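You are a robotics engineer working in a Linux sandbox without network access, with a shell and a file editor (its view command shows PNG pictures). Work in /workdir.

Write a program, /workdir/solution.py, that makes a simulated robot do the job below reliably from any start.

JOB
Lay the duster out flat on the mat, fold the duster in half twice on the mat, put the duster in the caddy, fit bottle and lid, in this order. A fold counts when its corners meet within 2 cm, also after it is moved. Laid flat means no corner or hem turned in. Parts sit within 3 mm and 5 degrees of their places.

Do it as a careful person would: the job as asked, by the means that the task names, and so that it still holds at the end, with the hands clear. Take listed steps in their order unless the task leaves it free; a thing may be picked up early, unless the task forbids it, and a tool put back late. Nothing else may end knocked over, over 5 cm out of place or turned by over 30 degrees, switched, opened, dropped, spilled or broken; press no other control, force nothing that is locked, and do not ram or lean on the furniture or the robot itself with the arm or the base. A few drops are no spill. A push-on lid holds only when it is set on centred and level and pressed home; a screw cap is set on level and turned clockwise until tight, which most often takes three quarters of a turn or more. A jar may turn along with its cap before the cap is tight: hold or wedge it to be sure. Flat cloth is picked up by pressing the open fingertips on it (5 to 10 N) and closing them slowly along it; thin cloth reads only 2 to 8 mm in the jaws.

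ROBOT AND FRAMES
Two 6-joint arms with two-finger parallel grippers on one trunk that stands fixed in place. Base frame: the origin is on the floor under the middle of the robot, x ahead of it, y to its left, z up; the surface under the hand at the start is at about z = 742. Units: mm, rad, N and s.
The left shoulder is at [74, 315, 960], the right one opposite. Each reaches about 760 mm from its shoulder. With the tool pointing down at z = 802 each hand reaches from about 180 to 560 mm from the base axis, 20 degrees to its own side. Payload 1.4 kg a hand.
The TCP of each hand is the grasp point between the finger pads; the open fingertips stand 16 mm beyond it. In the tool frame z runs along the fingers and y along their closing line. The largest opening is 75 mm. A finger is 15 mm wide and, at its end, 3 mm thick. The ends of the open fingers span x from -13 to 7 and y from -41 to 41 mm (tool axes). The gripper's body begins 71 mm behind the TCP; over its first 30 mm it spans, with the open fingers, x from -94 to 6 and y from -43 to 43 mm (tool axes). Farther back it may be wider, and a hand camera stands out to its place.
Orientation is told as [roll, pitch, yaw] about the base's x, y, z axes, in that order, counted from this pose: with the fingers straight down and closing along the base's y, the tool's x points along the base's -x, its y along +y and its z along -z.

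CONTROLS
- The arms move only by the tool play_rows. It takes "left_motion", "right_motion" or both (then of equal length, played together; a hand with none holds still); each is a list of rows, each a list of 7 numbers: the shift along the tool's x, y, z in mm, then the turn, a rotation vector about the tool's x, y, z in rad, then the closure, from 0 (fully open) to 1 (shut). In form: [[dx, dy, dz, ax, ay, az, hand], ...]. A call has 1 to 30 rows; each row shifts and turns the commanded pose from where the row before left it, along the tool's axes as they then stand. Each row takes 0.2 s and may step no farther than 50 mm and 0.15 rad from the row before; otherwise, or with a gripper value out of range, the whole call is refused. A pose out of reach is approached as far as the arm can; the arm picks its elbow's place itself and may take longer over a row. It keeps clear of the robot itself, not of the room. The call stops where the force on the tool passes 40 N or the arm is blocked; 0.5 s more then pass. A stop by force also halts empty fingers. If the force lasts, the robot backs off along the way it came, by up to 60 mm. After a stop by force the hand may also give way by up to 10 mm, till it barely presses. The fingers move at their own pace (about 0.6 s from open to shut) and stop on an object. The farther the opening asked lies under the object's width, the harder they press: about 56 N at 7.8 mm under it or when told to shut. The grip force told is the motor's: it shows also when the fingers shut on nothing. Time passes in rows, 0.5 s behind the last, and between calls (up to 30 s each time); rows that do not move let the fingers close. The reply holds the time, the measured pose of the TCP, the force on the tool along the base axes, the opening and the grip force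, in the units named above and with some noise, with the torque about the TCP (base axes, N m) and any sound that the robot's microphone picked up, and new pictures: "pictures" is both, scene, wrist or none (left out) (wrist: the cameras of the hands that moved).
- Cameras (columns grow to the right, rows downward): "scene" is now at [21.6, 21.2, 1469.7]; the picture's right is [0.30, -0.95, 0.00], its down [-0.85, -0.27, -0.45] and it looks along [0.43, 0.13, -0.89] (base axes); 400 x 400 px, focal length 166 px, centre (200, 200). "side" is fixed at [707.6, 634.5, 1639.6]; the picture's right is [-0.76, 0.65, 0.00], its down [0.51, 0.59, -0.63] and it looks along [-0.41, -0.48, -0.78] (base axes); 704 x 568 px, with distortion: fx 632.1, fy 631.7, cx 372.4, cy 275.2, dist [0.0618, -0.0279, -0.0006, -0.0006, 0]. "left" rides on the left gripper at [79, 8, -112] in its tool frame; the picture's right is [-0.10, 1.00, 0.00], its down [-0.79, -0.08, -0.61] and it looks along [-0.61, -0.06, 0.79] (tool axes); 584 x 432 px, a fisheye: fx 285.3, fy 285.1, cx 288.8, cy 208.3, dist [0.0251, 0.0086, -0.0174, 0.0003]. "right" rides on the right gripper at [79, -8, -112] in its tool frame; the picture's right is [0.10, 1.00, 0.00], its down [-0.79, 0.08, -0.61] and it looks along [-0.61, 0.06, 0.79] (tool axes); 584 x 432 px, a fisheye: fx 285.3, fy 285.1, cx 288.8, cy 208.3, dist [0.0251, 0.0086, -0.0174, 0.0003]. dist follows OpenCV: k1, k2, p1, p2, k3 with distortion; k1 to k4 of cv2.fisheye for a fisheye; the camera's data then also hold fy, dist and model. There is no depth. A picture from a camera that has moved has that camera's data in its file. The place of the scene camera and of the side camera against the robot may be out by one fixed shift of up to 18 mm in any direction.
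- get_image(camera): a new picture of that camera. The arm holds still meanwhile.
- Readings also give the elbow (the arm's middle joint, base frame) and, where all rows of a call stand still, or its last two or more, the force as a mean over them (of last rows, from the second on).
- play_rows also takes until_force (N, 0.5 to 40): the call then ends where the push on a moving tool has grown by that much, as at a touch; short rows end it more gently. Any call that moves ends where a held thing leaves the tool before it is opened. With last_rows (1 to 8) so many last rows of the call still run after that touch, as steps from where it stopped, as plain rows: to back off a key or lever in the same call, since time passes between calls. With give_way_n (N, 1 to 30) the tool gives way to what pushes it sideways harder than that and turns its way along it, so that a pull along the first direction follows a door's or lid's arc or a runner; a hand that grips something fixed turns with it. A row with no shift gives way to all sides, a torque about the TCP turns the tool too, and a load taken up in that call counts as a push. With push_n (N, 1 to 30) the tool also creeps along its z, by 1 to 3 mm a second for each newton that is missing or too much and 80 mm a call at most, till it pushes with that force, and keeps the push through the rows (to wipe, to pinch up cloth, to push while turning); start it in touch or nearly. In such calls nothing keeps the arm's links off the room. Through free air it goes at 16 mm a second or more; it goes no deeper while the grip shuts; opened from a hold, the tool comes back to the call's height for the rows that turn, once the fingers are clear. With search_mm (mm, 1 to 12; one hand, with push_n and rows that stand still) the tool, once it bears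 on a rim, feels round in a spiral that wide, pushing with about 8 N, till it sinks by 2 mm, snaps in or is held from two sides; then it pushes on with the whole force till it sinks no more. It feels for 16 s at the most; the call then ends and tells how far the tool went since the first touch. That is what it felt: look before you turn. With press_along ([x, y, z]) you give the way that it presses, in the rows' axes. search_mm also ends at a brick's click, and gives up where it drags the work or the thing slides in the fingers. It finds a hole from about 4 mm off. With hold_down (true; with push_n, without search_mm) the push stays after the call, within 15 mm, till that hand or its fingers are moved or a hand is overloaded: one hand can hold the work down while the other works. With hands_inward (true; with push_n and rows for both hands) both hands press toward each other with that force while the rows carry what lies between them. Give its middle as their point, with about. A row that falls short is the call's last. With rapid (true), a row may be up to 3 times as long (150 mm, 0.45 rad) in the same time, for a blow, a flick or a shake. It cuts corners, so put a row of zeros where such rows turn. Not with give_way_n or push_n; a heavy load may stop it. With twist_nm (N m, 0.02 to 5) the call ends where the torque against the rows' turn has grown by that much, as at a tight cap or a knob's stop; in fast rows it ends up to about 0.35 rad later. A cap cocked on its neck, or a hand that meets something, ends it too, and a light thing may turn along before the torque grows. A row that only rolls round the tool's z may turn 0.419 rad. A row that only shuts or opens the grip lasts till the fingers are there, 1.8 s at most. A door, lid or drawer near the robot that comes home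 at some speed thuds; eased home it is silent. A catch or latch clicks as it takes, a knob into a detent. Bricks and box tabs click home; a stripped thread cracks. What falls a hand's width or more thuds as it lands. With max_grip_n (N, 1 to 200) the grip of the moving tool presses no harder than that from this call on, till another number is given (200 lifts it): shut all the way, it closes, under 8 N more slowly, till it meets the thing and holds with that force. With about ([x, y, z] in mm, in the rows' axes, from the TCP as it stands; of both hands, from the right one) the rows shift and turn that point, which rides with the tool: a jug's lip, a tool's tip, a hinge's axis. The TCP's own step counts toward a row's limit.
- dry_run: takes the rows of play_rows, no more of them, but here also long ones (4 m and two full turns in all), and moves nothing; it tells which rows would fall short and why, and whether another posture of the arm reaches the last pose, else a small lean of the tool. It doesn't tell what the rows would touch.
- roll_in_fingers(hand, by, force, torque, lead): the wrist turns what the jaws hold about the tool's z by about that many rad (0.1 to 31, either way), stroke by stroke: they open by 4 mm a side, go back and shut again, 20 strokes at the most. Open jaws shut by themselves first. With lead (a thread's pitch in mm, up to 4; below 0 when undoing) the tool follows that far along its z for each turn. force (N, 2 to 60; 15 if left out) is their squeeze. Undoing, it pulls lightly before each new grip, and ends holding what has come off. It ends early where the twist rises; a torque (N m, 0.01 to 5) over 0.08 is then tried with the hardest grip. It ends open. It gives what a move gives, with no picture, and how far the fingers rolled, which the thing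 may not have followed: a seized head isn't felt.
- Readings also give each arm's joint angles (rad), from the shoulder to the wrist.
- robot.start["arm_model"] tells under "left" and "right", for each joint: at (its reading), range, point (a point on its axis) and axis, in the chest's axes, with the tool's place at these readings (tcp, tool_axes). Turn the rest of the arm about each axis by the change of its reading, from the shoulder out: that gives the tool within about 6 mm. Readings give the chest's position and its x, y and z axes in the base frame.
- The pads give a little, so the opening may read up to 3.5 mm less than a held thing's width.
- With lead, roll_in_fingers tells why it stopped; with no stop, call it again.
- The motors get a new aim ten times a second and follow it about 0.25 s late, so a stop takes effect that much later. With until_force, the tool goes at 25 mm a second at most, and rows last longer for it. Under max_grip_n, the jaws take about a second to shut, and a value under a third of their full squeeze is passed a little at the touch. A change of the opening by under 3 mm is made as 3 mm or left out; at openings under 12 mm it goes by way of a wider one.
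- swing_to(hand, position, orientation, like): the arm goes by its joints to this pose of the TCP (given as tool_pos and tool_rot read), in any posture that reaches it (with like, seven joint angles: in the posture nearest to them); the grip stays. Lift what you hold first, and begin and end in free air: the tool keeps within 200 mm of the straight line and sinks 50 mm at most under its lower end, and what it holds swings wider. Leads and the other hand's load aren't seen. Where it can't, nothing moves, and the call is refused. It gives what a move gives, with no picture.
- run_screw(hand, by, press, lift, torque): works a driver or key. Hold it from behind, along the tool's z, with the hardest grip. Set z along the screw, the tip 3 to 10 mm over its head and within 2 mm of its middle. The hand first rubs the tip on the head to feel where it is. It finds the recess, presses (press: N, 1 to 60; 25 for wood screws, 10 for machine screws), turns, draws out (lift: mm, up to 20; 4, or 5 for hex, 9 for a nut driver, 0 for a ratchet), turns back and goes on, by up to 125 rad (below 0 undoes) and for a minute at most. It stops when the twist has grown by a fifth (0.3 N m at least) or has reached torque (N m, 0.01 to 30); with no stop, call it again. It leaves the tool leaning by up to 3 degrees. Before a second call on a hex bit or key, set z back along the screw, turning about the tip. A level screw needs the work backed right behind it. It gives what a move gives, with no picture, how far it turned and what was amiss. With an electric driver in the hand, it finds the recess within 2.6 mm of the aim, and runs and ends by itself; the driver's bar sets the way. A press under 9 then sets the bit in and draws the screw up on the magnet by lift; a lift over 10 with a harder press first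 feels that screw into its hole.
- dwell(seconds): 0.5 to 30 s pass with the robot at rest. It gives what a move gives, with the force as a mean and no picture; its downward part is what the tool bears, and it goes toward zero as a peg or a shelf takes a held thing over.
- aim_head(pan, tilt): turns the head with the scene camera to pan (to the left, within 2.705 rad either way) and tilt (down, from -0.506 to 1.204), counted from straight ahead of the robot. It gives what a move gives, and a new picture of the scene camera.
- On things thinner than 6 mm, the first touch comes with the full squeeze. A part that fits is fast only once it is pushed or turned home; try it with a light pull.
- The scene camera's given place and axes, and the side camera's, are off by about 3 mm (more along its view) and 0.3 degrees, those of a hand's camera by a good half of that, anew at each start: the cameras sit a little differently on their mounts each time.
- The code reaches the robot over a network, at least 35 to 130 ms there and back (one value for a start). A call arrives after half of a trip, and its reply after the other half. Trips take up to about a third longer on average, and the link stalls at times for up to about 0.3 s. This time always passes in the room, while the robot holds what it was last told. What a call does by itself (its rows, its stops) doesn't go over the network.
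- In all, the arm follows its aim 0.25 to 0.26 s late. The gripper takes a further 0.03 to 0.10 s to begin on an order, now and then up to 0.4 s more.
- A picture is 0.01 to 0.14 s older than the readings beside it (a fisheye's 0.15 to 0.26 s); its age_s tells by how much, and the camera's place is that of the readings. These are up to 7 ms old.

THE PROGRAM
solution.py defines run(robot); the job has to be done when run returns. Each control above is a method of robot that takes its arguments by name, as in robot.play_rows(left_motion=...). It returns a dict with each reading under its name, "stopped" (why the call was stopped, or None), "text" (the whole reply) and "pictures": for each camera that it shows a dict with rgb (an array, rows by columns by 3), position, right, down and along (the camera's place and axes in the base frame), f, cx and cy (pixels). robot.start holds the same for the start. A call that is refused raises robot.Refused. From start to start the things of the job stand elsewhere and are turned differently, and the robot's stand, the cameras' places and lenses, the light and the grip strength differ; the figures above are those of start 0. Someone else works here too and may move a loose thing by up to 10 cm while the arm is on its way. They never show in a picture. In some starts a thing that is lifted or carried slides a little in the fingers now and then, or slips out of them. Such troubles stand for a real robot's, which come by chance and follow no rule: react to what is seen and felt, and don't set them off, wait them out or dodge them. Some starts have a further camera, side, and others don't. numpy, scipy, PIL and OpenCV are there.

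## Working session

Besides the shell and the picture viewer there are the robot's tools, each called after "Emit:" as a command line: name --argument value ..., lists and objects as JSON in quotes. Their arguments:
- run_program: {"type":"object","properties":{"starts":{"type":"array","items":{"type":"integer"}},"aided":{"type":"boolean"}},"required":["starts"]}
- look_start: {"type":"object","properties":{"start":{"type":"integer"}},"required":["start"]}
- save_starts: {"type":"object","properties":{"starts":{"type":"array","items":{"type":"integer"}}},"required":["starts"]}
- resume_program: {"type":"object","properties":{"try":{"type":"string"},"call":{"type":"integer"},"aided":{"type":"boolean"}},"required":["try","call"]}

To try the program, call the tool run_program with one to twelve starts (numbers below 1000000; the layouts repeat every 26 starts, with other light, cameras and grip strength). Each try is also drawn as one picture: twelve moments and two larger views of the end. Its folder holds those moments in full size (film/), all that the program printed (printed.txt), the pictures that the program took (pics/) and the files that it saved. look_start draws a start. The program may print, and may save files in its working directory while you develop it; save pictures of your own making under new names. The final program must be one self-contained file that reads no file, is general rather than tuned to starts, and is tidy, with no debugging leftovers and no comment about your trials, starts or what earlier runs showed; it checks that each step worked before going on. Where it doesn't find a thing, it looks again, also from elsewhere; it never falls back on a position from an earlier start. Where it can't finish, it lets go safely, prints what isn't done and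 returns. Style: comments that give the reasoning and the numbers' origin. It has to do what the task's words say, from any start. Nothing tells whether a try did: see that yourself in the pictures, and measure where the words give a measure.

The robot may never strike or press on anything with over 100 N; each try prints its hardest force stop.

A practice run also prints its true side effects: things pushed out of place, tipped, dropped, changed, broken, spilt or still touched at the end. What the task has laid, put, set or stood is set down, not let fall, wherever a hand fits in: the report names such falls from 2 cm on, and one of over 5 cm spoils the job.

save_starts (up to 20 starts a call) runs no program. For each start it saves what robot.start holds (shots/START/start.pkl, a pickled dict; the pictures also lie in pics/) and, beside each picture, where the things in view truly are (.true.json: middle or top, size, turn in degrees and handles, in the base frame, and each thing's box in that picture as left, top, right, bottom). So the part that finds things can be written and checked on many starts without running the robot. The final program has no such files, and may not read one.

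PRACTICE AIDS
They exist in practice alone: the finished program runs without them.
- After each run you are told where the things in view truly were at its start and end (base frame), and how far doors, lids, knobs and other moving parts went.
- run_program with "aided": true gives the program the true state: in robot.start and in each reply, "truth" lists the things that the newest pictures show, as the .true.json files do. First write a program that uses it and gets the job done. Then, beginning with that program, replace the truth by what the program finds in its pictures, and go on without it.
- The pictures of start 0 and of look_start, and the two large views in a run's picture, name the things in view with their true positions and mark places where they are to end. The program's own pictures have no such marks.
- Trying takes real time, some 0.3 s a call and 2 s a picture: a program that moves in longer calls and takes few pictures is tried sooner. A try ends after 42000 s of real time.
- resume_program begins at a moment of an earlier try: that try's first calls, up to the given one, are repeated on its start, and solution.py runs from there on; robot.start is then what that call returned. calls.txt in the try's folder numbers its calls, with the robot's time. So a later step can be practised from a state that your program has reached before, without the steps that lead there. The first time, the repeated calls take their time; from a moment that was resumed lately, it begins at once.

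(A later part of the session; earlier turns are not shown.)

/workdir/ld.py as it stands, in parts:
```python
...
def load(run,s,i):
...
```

```bash
cd /workdir && cat src/p5_parts_sight.py; cat e4.py; cat mock.py ld.py rv.py
```

```text
# ----------------------------------------------------------------------------
# Seeing the caddy, its lid and the bottle (sizes measured in the hands' pictures)
# ----------------------------------------------------------------------------

RIM_Z, RIM_HALF, FLOOR_Z = 795.0, 96.3, 744.0       # the caddy; its walls are 3 mm thick
WELL_Z, WELL_RADIUS, WELL_OFFSET = 775.0, 18.6, 125.7
LID_HALF = 99.0
PLATE, LIP, KNOB = 12.0, 8.0, 25.0      # plate's top and underside over the lid's foot; knob's disc over the plate
# The bottle from the foot up: (height, radius) of the rings of each band, and whether it is cyan.
BOTTLE_BANDS = [([(0, 15.6), (33, 15.6)], 1), ([(33, 15.6), (77, 15.6)], 0),
                ([(77, 15.6), (84, 14), (91, 9.5)], 1), ([(91, 9.5), (104, 9.5)], 0)]


def climb(score, x, steps, halvings=4):
    """The nearest maximum of a score, by ever smaller steps."""
    x, best = np.array(x, float), score(x)
    for size in 0.5 ** np.arange(halvings):
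        for _ in range(12):
            value, trial = max(((score(x + move), x + move) for move in size * np.vstack([np.diag(steps), -np.diag(steps)])),
                               key=lambda pair: pair[0])
            if value <= best:
                break
            best, x = value, trial
    return x, best


def in_sight(view, uv):
    return view.inside(uv) & (sample(view.covered.view(np.uint8), uv) == 0)


def well_of(caddy):
    """The caddy's yaw points at its well."""
    return caddy.place((WELL_OFFSET, 0))


class CaddyMatch:
    """Compares a picture's thin bright lines with the rims of a caddy and its well at a given x, y and yaw."""

    SIDES = [RIM_HALF * (np.outer(np.linspace(-0.9, 0.9, 25), along(a + np.pi / 2)) + along(a))
             for a in np.arange(4) * np.pi / 2]
    RING = (WELL_OFFSET, 0) + WELL_RADIUS * along(np.linspace(0, 2 * np.pi, 36, endpoint=False)).T

    def __init__(self, view):
        self.view, self.ridges = view, np.minimum(view.ridges(), 0.25)

    def lines(self, x):
        """How bright the four sides and the ring are where they show, and how much of each shows."""
        found = []
        for line, z in [*((side, RIM_Z) for side in self.SIDES), (self.RING, WELL_Z)]:
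            uv = self.view.project(np.c_[Square(x[:2], x[2], 0).place(line), np.full(len(line), z)])
            seen = in_sight(self.view, uv)
            found.append((np.sum(sample(self.ridges, uv) * seen) / (seen.sum() + 1), seen.mean()))
        return np.array(found).T

    def __call__(self, x):
        bright, seen = self.lines(x)
        return bright @ seen


def find_caddy(view, region):
    """The caddy within a region, or None."""
    match, reach = CaddyMatch(view), region.half.max() + 130
    cells = np.arange(-reach, reach, 2.0)
    grid = np.stack(np.meshgrid(region.centre[0] + cells, region.centre[1] + cells, [RIM_Z], indexing="ij"), -1)[:, :, 0]
    uv = view.project(grid).reshape(len(cells), len(cells), 2)
    level = cv2.GaussianBlur(np.maximum(sample(match.ridges, uv), 0) * in_sight(view, uv), (0, 0), 1.0)
    guesses = []
    for yaw in np.arange(0, np.pi / 2, 0.04):
        frame = np.zeros((141, 141), np.float32)
        corners = Square((70, 70), yaw, RIM_HALF / 2).corners()
        cv2.polylines(frame, [np.round(corners[:, ::-1] * 16).astype(np.int32)], True, 1.0, shift=4)
        fit = cv2.filter2D(level, -1, frame / frame.sum(), borderType=cv2.BORDER_CONSTANT)
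        guesses.append((fit.max(), *grid.reshape(-1, 3)[fit.argmax(), :2], yaw))
    for _, *guess in sorted(guesses, reverse=True)[:3]:
        x = climb(match, guess, (1.5, 1.5, 0.015), 2)[0]
        x = max((x + (0, 0, k * np.pi / 2) for k in range(4)), key=match)
        x = climb(match, x, (0.6, 0.6, 0.006))[0]
        bright, seen = match.lines(x)
        if np.sum(seen[:4] > 0.4) >= 3 and seen[4] > 0.4 and bright[seen > 0.4].min() > 0.05:
            return Square(x[:2], wrap(x[2]), RIM_HALF)
    return None


def red_edges(view):
    """For each red thing, the free points of its outline to a fraction of a pixel, with their normals."""
    for part in blobs(view.red(), 1500):
        uv, normal = outline(part)
        ok = in_sight(view, uv + 4 * normal)
        if ok.sum() > 60:
            yield sharpen_edge(view.smooth[..., 1] - view.smooth[..., 0], uv[ok], normal[ok]), normal[ok]


def fit_lid(view, uv, foot, rot, doubt):
    """The pose of a lid whose plate's edges pass through these pixels, near the given pose; or None.

    `doubt` is how far that may be out: along x, y and z, then about them."""
    rays = view.rays(uv) @ view.rot.T

    def on_plate(x):
        axes = turn(x[3:]) @ rot
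        eye, d = (view.p - foot - x[:3]) @ axes - PLATE * UP, rays @ axes
        return eye[:2] - d[:, :2] * (eye[2] / np.minimum(d[:, 2], -0.05))[:, None]

    plate, x = Square((0, 0), 0, LID_HALF), np.zeros(6)
    for scale in (4.0, 0.6):
        # Some 300 edge points err together, so the doubt weighs as if they were a few.
        x = least_squares(lambda x: np.r_[np.arctan(plate.outside(on_plate(x)) / scale) * scale, 1.5 * x / doubt],
                          x, x_scale=doubt).x
    near = np.abs(plate.outside(on_plate(x))) < 2
    sides = np.bincount(plate.side_of(on_plate(x))[near], minlength=4)
    return (foot + x[:3], turn(x[3:]) @ rot) if near.mean() > 0.7 and np.sum(sides > 12) >= 3 else None


def find_lid(view, z, doubt=(20, 20, 2, 0.01, 0.01, 0.3)):
    """The pose of the lid's foot if that lies about level at this height, or None."""
    for uv, normal in red_edges(view):
        points = view.on_plane(uv, z + PLATE)[:, :2]
        way = view.on_plane(uv + np.c_[-normal[:, 1], normal[:, 0]], z + PLATE)[:, :2] - points
        frame = Square((0, 0), np.angle(np.sum(np.exp(4j * np.arctan2(way[:, 1], way[:, 0])))) / 4, 0)
        low, high = np.percentile(frame.local(points), [2, 98], axis=0)
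        # Where a side is hidden, only the opposite one tells the middle.
        for x in (low[0] + LID_HALF, high[0] - LID_HALF):
            for y in (low[1] + LID_HALF, high[1] - LID_HALF):
                lid = fit_lid(view, uv, at(frame.place((x, y)), z), turn(frame.yaw * UP), np.array(doubt))
                if lid is not None:
                    return lid
    return None


def bottle_bands(view, foot, axis):
    """The outline of each band of a bottle in the picture, from back to front, and whether it is cyan."""
    across = unit(np.cross(axis, (0.3, 0.2, 0.9)))
    circle = along(np.linspace(0, 2 * np.pi, 24, endpoint=False)).T @ [across, np.cross(axis, across)]
    for rings, cyan in BOTTLE_BANDS[::1 if (view.p - foot) @ axis > 52 else -1]:
        uv = view.project([foot + height * axis + radius * circle for height, radius in rings])
        yield cv2.convexHull(uv.astype(np.float32))[:, 0], cyan


class BottleMatch:
    """Compares a picture's cyan with that of a bottle drawn at a given foot and axis."""

    FINE = 3    # drawing cells to a pixel

    def __init__(self, view, cyan, around):
        middle, size = view.project(around)[0], int(view.focal[0] * 75 / norm(around - view.p))
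        self.view, self.corner = view, np.round(middle) - size
        cells = np.arange(2 * size * self.FINE) / self.FINE
        uv = np.stack(np.meshgrid(self.corner[0] + cells, self.corner[1] + cells), -1)
        self.seen = in_sight(view, uv).astype(np.float32)
        self.cyan = (sample(cyan, uv) * self.seen).astype(np.float32)

    def __call__(self, foot, axis=UP):
        """0 to 1: the overlap of the two as a share of their union."""
        drawn = np.zeros_like(self.cyan)
        for hull, cyan in bottle_bands(self.view, foot, axis):
            cv2.fillConvexPoly(drawn, np.round((hull - self.corner) * self.FINE * 16).astype(np.int32), float(cyan), shift=4)
        drawn *= self.seen
        return float(np.minimum(drawn, self.cyan).sum() / (np.maximum(drawn, self.cyan).sum() + 100))


def find_bottle(view, z):
    """The pose of the bottle's foot if it stands at this height, or None.

    Each cyan patch is tried as its shoulder and as its foot."""
    cyan, best = view.cyan(), (0.5, None)
    for part in blobs((cyan > 0.5) & ~view.covered, 25)[:8]:
        for height in (82, 16):
            foot = at(view.on_plane(np.argwhere(part).mean(0)[::-1], z + height)[0], z)
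            if norm(foot - view.p) < 800:
                match = BottleMatch(view, cyan, foot + 52 * UP)
                xy, value = climb(lambda xy: match(at(xy, z)), foot[:2], (4, 4))
                best = max(best, (value, (at(xy, z), np.eye(3))), key=lambda b: b[0])
    return best[1]
def carry(rig, ends, height):
    starts={h:rig.arms[h].stance for h in ends}
    def between(share,z):
        return {h:Stance(at(starts[h].tips+(e.tips-starts[h].tips)*share,MAT_Z+z),starts[h].yaw+wrap(e.yaw-starts[h].yaw)*share,starts[h].pitch+(e.pitch-starts[h].pitch)*share) for h,e in ends.items()}
    rig.line((between(.2,.65*height),25),(between(.42,height),25),(between(.58,height),25),(between(.85,.5*height),25),(between(.98,20),15),still=1)
    rig.settle(ends,tries=1)
    rig.line((ends,7),still=1)
def report(rig,label):
    c=np.array(truth('duster')['own_corners']); say(label,np.array([np.linalg.norm(c[i]-c[j]) for i in range(4) for j in range(i)]),'top',truth('duster')['top_z'])
def run(robot):
    robot=Spy(robot); rig=Rig(robot); calibrate(rig); var=DEV['var']
    off=rig.mat.centre-truth('mat',True)['top'][:2]; say('mat off',off,rig.mat.yaw)
    T=lambda n,top=False:np.array(truth(n,top)['top' if top else 'centre'][:2])+off
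    if not os.environ.get('QUICK'):
      try:
        park(rig,SIDE)
        for t in (rig.mat.place((0,400)),rig.mat.place((0,-300))): keep(scene_view(rig,t),'scene')
        for h,pts,d in (('left',spread_over(Square(rig.mat.place((60,380)),0,190),760),450),('left',spread_over(Square(T('caddy lid'),0,110),760),300),('left',spread_over(Square(T('polish bottle'),0,50),790),300),('right',spread_over(Square(T('caddy'),0,120),780),330)):
            vs=[]
            for _ in range(1 if d==450 else 2): vs+=look_at(rig,[h],pts,d,unlike=vs)
        scene_view(rig,rig.mat.centre)
      except Failed as e: say('FAILED look',e)
    try:
        NR,FR,FL,NL=flatten(rig,7)
    except Failed as e:
        say('FAILED',e); survey(rig,SIDE,work_square(rig.mat)); return
    report(rig,'FLAT'); save_state(rig,'flat')
    G={h:(c,pinch_stances(rig,h,c)[0][1]) for h,c in (('left',FL),('right',FR))}; tell('fold',G)
    if len(pinch(rig,G))<2: say('MISSED'); retreat(rig); return
    ends={}
    for h,c in (('left',NL),('right',NR)):
        tips=at(c.tip[:2]-INSET*c.out,MAT_Z+5)
        ends[h]=stances_at(rig,h,tips,[wrap(rig.arms[h].stance.yaw-bearing(h,tips))+SIDE[h]*0.8])[0][1]
    carry(rig,ends,110); side_view(rig); let_go(rig,SIDE)
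    sq=Square((NR.tip+NL.tip)[:2]*.375+(FR.tip+FL.tip)[:2]*.125,0,150)
    d=survey(rig,SIDE,sq,380); report(rig,'FOLD1'); save_state(rig,'fold1')
    if not .42<d.spread<.6: say('spread',d.spread); return
    r=cv2.boxPoints(cv2.minAreaRect(d.border.astype(np.float32))); r=r[np.argsort(r[:,1])]
    a,b=r[2:].mean(0),r[:2].mean(0); out=unit(a-b); spot=Spot(a,out,d.corners[0].eye); h='left'
    mode=(var//2)%2; ins=(12,19)[mode]; tips=at(a-ins*out,MAT_Z); yaw=heading(-out)+mode*np.pi/2
    g=stances_at(rig,h,tips,[wrap(yaw-bearing(h,tips))])[0][1]
    if mode==0: g=Stance(tips,yaw,0.55)
    say('mode',mode); park(rig,['right'])
    if not pinch(rig,{h:(spot,g)}): say('MISSED'); retreat(rig); return
    say('width',rig.arms[h].width); side_view(rig)
    tips=at(b+ins*out,MAT_Z+8); carry(rig,{h:stances_at(rig,h,tips,[wrap(yaw-bearing(h,tips))])[0][1]},110); side_view(rig); let_go(rig,[h])
    d=survey(rig,SIDE,Square(b+75*out,0,110),330); report(rig,'FOLD2'); save_state(rig,'fold2')
    if not .2<d.spread<.33: say('spread',d.spread); return
    r=cv2.boxPoints(cv2.minAreaRect(d.border.astype(np.float32))); a=r[np.argmin(r.sum(1))]; out=unit(a-r.mean(0)); h='right'
    spot=Spot(a,out,d.corners[0].eye); park(rig,['left'])
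    if not pinch(rig,{h:(spot,pinch_stances(rig,h,spot,26)[0][1])},bite=38,force=8): say('MISSED'); retreat(rig); return
    say('width',rig.arms[h].width); c=T('caddy',True); s=rig.arms[h].stance; dg=np.ones(2)
    S=lambda xy,z:{h:Stance(at(xy,z),np.pi/4)}
    rig.line((S(r.mean(0),900),25),(S(r.mean(0)+30*dg,1005),30),(S(c+72*dg,1005),35),(S(c+72*dg,945),25),still=2); side_view(rig)
    rig.line((S(c-45*dg,775),25),(S(c-57*dg,756),10),still=1); side_view(rig)
    let_go(rig,[h],26); vs=[]
    for _ in range(2): vs+=look_at(rig,[h],spread_over(Square(c,0,110),770),300,unlike=vs)
    report(rig,'CADDY'); park(rig,SIDE,1); save_state(rig,'caddy')
"""Kinematic stand-in for smoke tests: python3 mock.py START"""
import sys,os,pickle,json,glob,runpy,numpy as np,cv2
from scipy.spatial.transform import Rotation
import lib
from lib import *
class Refused(Exception): pass
class Mock:
    Refused=Refused
    def __init__(s,n):
        s.start=pickle.load(open(f'/workdir/shots/{n}/start.pkl','rb')); s.t=0; s.T={}
        for f in glob.glob(f'/workdir/shots/{n}/pics/*.true.json'):
            j=json.load(open(f)); j=j if isinstance(j,list) else [v for v in j.values() if isinstance(v,list)][0]
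            for t in j: s.T[t['name']+('T' if 'top' in t else '')]=t
        s.start['truth']=list(s.T.values()); s.mat=Square(s.T['matT']['top'],0,210)
        s.pose={h:(np.array(s.start[h+'_tool_pos']),Rotation.from_euler('xyz',s.start[h+'_tool_rot']).as_matrix()@FINGERS_DOWN) for h in SIDE}
        s.w={h:75. for h in SIDE}; s.held={h:False for h in SIDE}; s.scene=s.start['pictures']['scene']; s.k=0
        c=np.array(s.T['duster']['centre'][:2]); w=work_square(s.mat).centre
        s.shapes=[c+np.array([(-60,-60),(10,-110),(60,-30),(50,70),(-10,100),(-60,40)]),
                  w+np.array([(150,-150),(150,150),(-20,60),(-150,-150)]), w+np.array([(150,-150),(150,150),(-80,150),(-150,60),(-150,-150)]),
                  w+np.array([(150,-150),(150,150),(-150,150),(-150,-150)]), w+np.array([(0,-150),(0,150),(-150,150),(-150,-150)]),w+np.array([(0,-150),(0,0),(-150,0),(-150,-150)]),w+np.array([(0,0),(0,1),(1,0)])]
        s.poly=s.shapes[0]
    def reply(s,**k):
        r=dict(t=s.t,stopped=None,text='',pictures={},truth=list(s.T.values()))
        for h in SIDE:
            p,R=s.pose[h]; r[h+'_tool_pos']=p.tolist(); r[h+'_tool_rot']=Rotation.from_matrix(R@FINGERS_DOWN).as_euler('xyz').tolist(); r[h+'_width']=s.w[h]; r[h+'_force']=[0,0,0]
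        if all(s.held.values()) and s.pose['left'][0][2]>1000:
            d=s.pose['left'][0]-s.pose['right'][0]; over=max(norm(d)-275,0)/2
            for h in SIDE: r[h+'_tool_pos']=(s.pose[h][0]-SIDE[h]*unit(d)*over).tolist()
        r.update(k); return r
    def play_rows(s,**k):
        for h in SIDE:
            rows=k.get(h+'_motion')
            if not rows: continue
            assert len(rows)<=30
            for r in rows:
                assert norm(r[:3])<=50 and norm(r[3:6])<=.15 and 0<=r[6]<=1,r
                p,R=s.pose[h]; s.pose[h]=p+R@r[:3],R@turn(r[3:6]); w=75*(1-r[6])
                if w<1 and s.w[h]>2 and p[2]<790: s.held[h]=True
                if w>5 and s.held[h]:
                    s.held[h]=False
                    if not any(s.held.values()): s.k=min(s.k+1,len(s.shapes)-1); s.poly=s.shapes[s.k]
                s.w[h]=max(w,1.6*s.held[h])
            n=len(rows)
        s.t+=.2*n+.6
        if sum(s.held.values())==1 and s.k==0 and s.t>0:
            h=[h for h in SIDE if s.held[h]][0]; p=s.pose[h][0][:2]; d=unit(s.mat.centre+(0,0)-p); e=np.array([-d[1],d[0]])
            if abs(s.mat.local(p)[1])>170: s.poly=np.array([p,p+d*260+e*75,p+d*390,p+d*290-e*50])
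        return s.reply()
    def render(s,pic,hand=None):
        pic=dict(pic); v=View(pic); H,W=v.rgb.shape[:2]; uv=np.stack(np.meshgrid(np.arange(W),np.arange(H)),-1)
        P=v.on_plane(uv.reshape(-1,2),742); im=np.full((H*W,3),(150,155,160),np.float32)
        o=s.mat.outside(P); a=np.clip(.5-o/1.5,0,1)[:,None]; im=im*(1-a)+a*np.array((50,90,150))
        m=np.zeros((2000,2000),np.uint8); cv2.fillPoly(m,[np.round((s.poly+(0,400))*2).astype(np.int32)[:,::-1].copy()],1)
        P=v.on_plane(uv.reshape(-1,2),744); I=np.clip(np.round((P[:,:2]+(0,400))*2),0,1999).astype(int); im[m[I[:,0],I[:,1]]>0]=(200,180,40)
        im=im.reshape(H,W,3)
        if hand: im[behind_gripper(uv,s.w[hand])]=40
        pic['rgb']=im.astype(np.uint8); return pic
    def get_image(s,camera):
        if camera=='side': raise Refused()
        if camera=='scene': return s.reply(pictures={'scene':s.render(s.scene)})
        pic=dict(s.start['pictures'][camera]); off,M=hand_camera(camera); p,R=s.pose[camera]; A=R@M
        pic.update(position=p+R@off,right=A[:,0],down=A[:,1],along=A[:,2])
        return s.reply(pictures={camera:s.render(pic,camera)})
    def aim_head(s,pan,tilt):
        A=turn(pan*UP)@turn([0,tilt,0])@np.array([[0,0,1],[-1,0,0],[0,-1,0]]); s.scene=dict(s.scene,right=A[:,0],down=A[:,1],along=A[:,2]); s.t+=1
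        return s.get_image('scene')
if __name__=='__main__':
    n=int(sys.argv[1]); d=f'/tmp/mock_start{n}'; os.system(f'rm -rf {d}; mkdir {d}'); m=Mock(n); os.chdir(d)
    runpy.run_path('/workdir/solution.py')['run'](m); print(n,'ended',m.t)
import pickle,glob,cv2,numpy as np
from lib import *
from mont import mont
def load(run,s,i):
    d=glob.glob(f'runs/{run}_start{s}')[0]
    if i<0: i+=len(glob.glob(d+'/views/*.png'))
    im=cv2.imread(f'{d}/views/{i:03d}.png')
    if im is None: return None
    dd,label,tr,calls,mat=pickle.load(open(f'{d}/views/{i:03d}.pkl','rb'))
    v=object.__new__(View); v.__dict__.update(dd); v.rgb=im[:,:,::-1].copy()
    v.smooth=cv2.GaussianBlur(v.rgb.astype(np.float32),(0,0),0.7); v.share=v.smooth/(v.smooth.sum(2,keepdims=True)+20)
    if hasattr(v,'covered'): v.covered=np.unpackbits(v.covered).reshape(v.rgb.shape[:2])>0
    v.label=label; v.mat=Square(mat['centre'],mat['yaw'],mat['half']) if mat else None; v.truth={}
    for t in tr or []: v.truth[t['name']+('T' if 'top' in t else '')]=t
    if 'matT' in v.truth and mat:
        v.off=at(v.mat.centre-np.array(v.truth['matT']['top'][:2]),0); v.C=np.array(v.truth['duster']['own_corners'])+v.off
    return v
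def ortho(v,c,half=200,res=1.0,z=744):
    g=np.arange(half,-half,-res); X,Y=np.meshgrid(c[0]+g,c[1]+g,indexing='ij')
    uv=v.project(np.c_[X.ravel(),Y.ravel(),np.full(X.size,z)]).reshape(*X.shape,2).astype(np.float32)
    return cv2.remap(v.rgb[:,:,::-1].copy(),uv[...,0],uv[...,1],cv2.INTER_CUBIC), lambda p:(int(round((c[1]+half-p[1])/res)),int(round((c[0]+half-p[0])/res)))
def shown(v,half=200,res=1.0,c=None):
    im,px=ortho(v,np.array(v.truth['duster']['centre'])[:2]+v.off[:2] if c is None else c,half,res)
    im=cv2.convertScaleAbs(im,alpha=min(2.5,200/np.percentile(im[...,2],97)))
    if hasattr(v,'C'):
      for k,p in enumerate(v.C):
        q=v.on_plane(v.project(p),744)[0]; cv2.circle(im,px(q),int(7/res),(0,0,255) if p[2]<752 else (255,0,255),1)
    return im,px
def cover(v):
    if not hasattr(v,'covered'):
        uv=np.stack(np.meshgrid(np.arange(584),np.arange(432)),-1); v.covered=behind_gripper(uv,v.width)
    return v
import sys,re
from ld import *
# rv.py run starts : top-down of the last survey before each ROUND line (+ final)
run=sys.argv[1]; ims=[];labs=[]; cols=int(sys.argv[3]) if len(sys.argv)>3 else 8
for s in sys.argv[2].split(','):
    last=None; row=[]; note=''
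    for l in open(f'runs/{run}_start{s}/dev.txt'):
        m=re.search(r'view (\d+) look_at',l)
        if m: last=int(m[1])
        m=re.search(r'(grips|second) (left|right) .* own (\d) (\S+)',l)
        if m and row: row[-1][1]+=' %s%s%s'%(m[2][0].upper() if m[1]=='grips' else m[2][0],m[3],'' if float(m[4])<8 else '~')
        m=re.search(r'held .* \[(\S+), (\S+)\]',l)
        if m and row: row[-1][1]+=':'+''.join('+' if .9<float(w)<20 else '-' for w in (m[1],m[2]))
        if 'ROUND' in l: row.append([last,f's{s}'])
    row.append([last,'end'])
    for i,lab in (row+[[None,'']]*cols)[:cols]:
        if i is None: ims.append(np.zeros((10,10,3),np.uint8)); labs.append(''); continue
        v=load(run,s,i); im,px=shown(v,240,2.0,v.mat.centre)
        for k,p in enumerate(v.C): cv2.putText(im,str(k),px(v.on_plane(v.project(p),744)[0]+(5,-8,0)),0,.45,(0,0,200),1)
        ims.append(im); labs.append(lab)
mont(ims,cols,'v/a.png',1.0,labs)
```

```bash
cd /workdir && ls runs | tail -15 && python3 rv.py 009 $(ls runs | grep '^009' | sed 's/.*start//' | head -6 | paste -sd,) 8 && python3 - <<'E'
import json
j=json.load(open('shots/0/pics/'+[f for f in __import__('os').listdir('shots/0/pics') if 'true' in f][0]))
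print(json.dumps(j)[:2500])
E
```

```text
008_start7
008_start8
008_start9
009_start0
009_start1
009_start10
009_start11
009_start2
009_start3
009_start4
009_start5
009_start6
009_start7
009_start8
009_start9
{"time_s": 0.0, "things": [{"name": "duster", "centre": [467.0, 121.0, 766.0], "corners": [[543.0, 183.0, 746.0], [515.0, 227.0, 743.0], [412.0, 44.0, 755.0], [478.0, 26.0, 743.0]], "top_z": 810.0, "own_corners": [[461.0, 108.0, 743.0], [478.0, 26.0, 743.0], [466.0, 182.0, 780.0], [530.0, 202.0, 743.0]], "lies_open": 0.2, "box": [233, 313, 307, 428]}, {"name": "mat", "top": [380.0, 100.0, 742.0], "size": [410.0, 410.0], "yaw": -90.0}, {"name": "caddy", "top": [340.0, -245.0, 744.0], "size": [188.0, 188.0], "yaw": -90.0}, {"name": "polish bottle", "centre": [534.0, 366.0, 792.0], "size": [32.0, 32.0, 104.0], "yaw": 109.0, "tilt": 0, "foot_top_z": [740.0, 844.0], "box": [317, 471, 343, 519]}, {"name": "caddy lid", "centre": [282.0, 457.0, 760.0], "size": [198.0, 198.0, 40.0], "yaw": -96.0, "tilt": 0, "foot_top_z": [740.0, 780.0], "box": [410, 360, 601, 538]}, {"name": "caddy", "centre": [364.0, -245.0, 767.0], "size": [196.0, 244.0, 55.0], "yaw": -90.0, "tilt": 0, "foot_top_z": [740.0, 795.0], "box": [142, 143, 286, 260]}]}
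```

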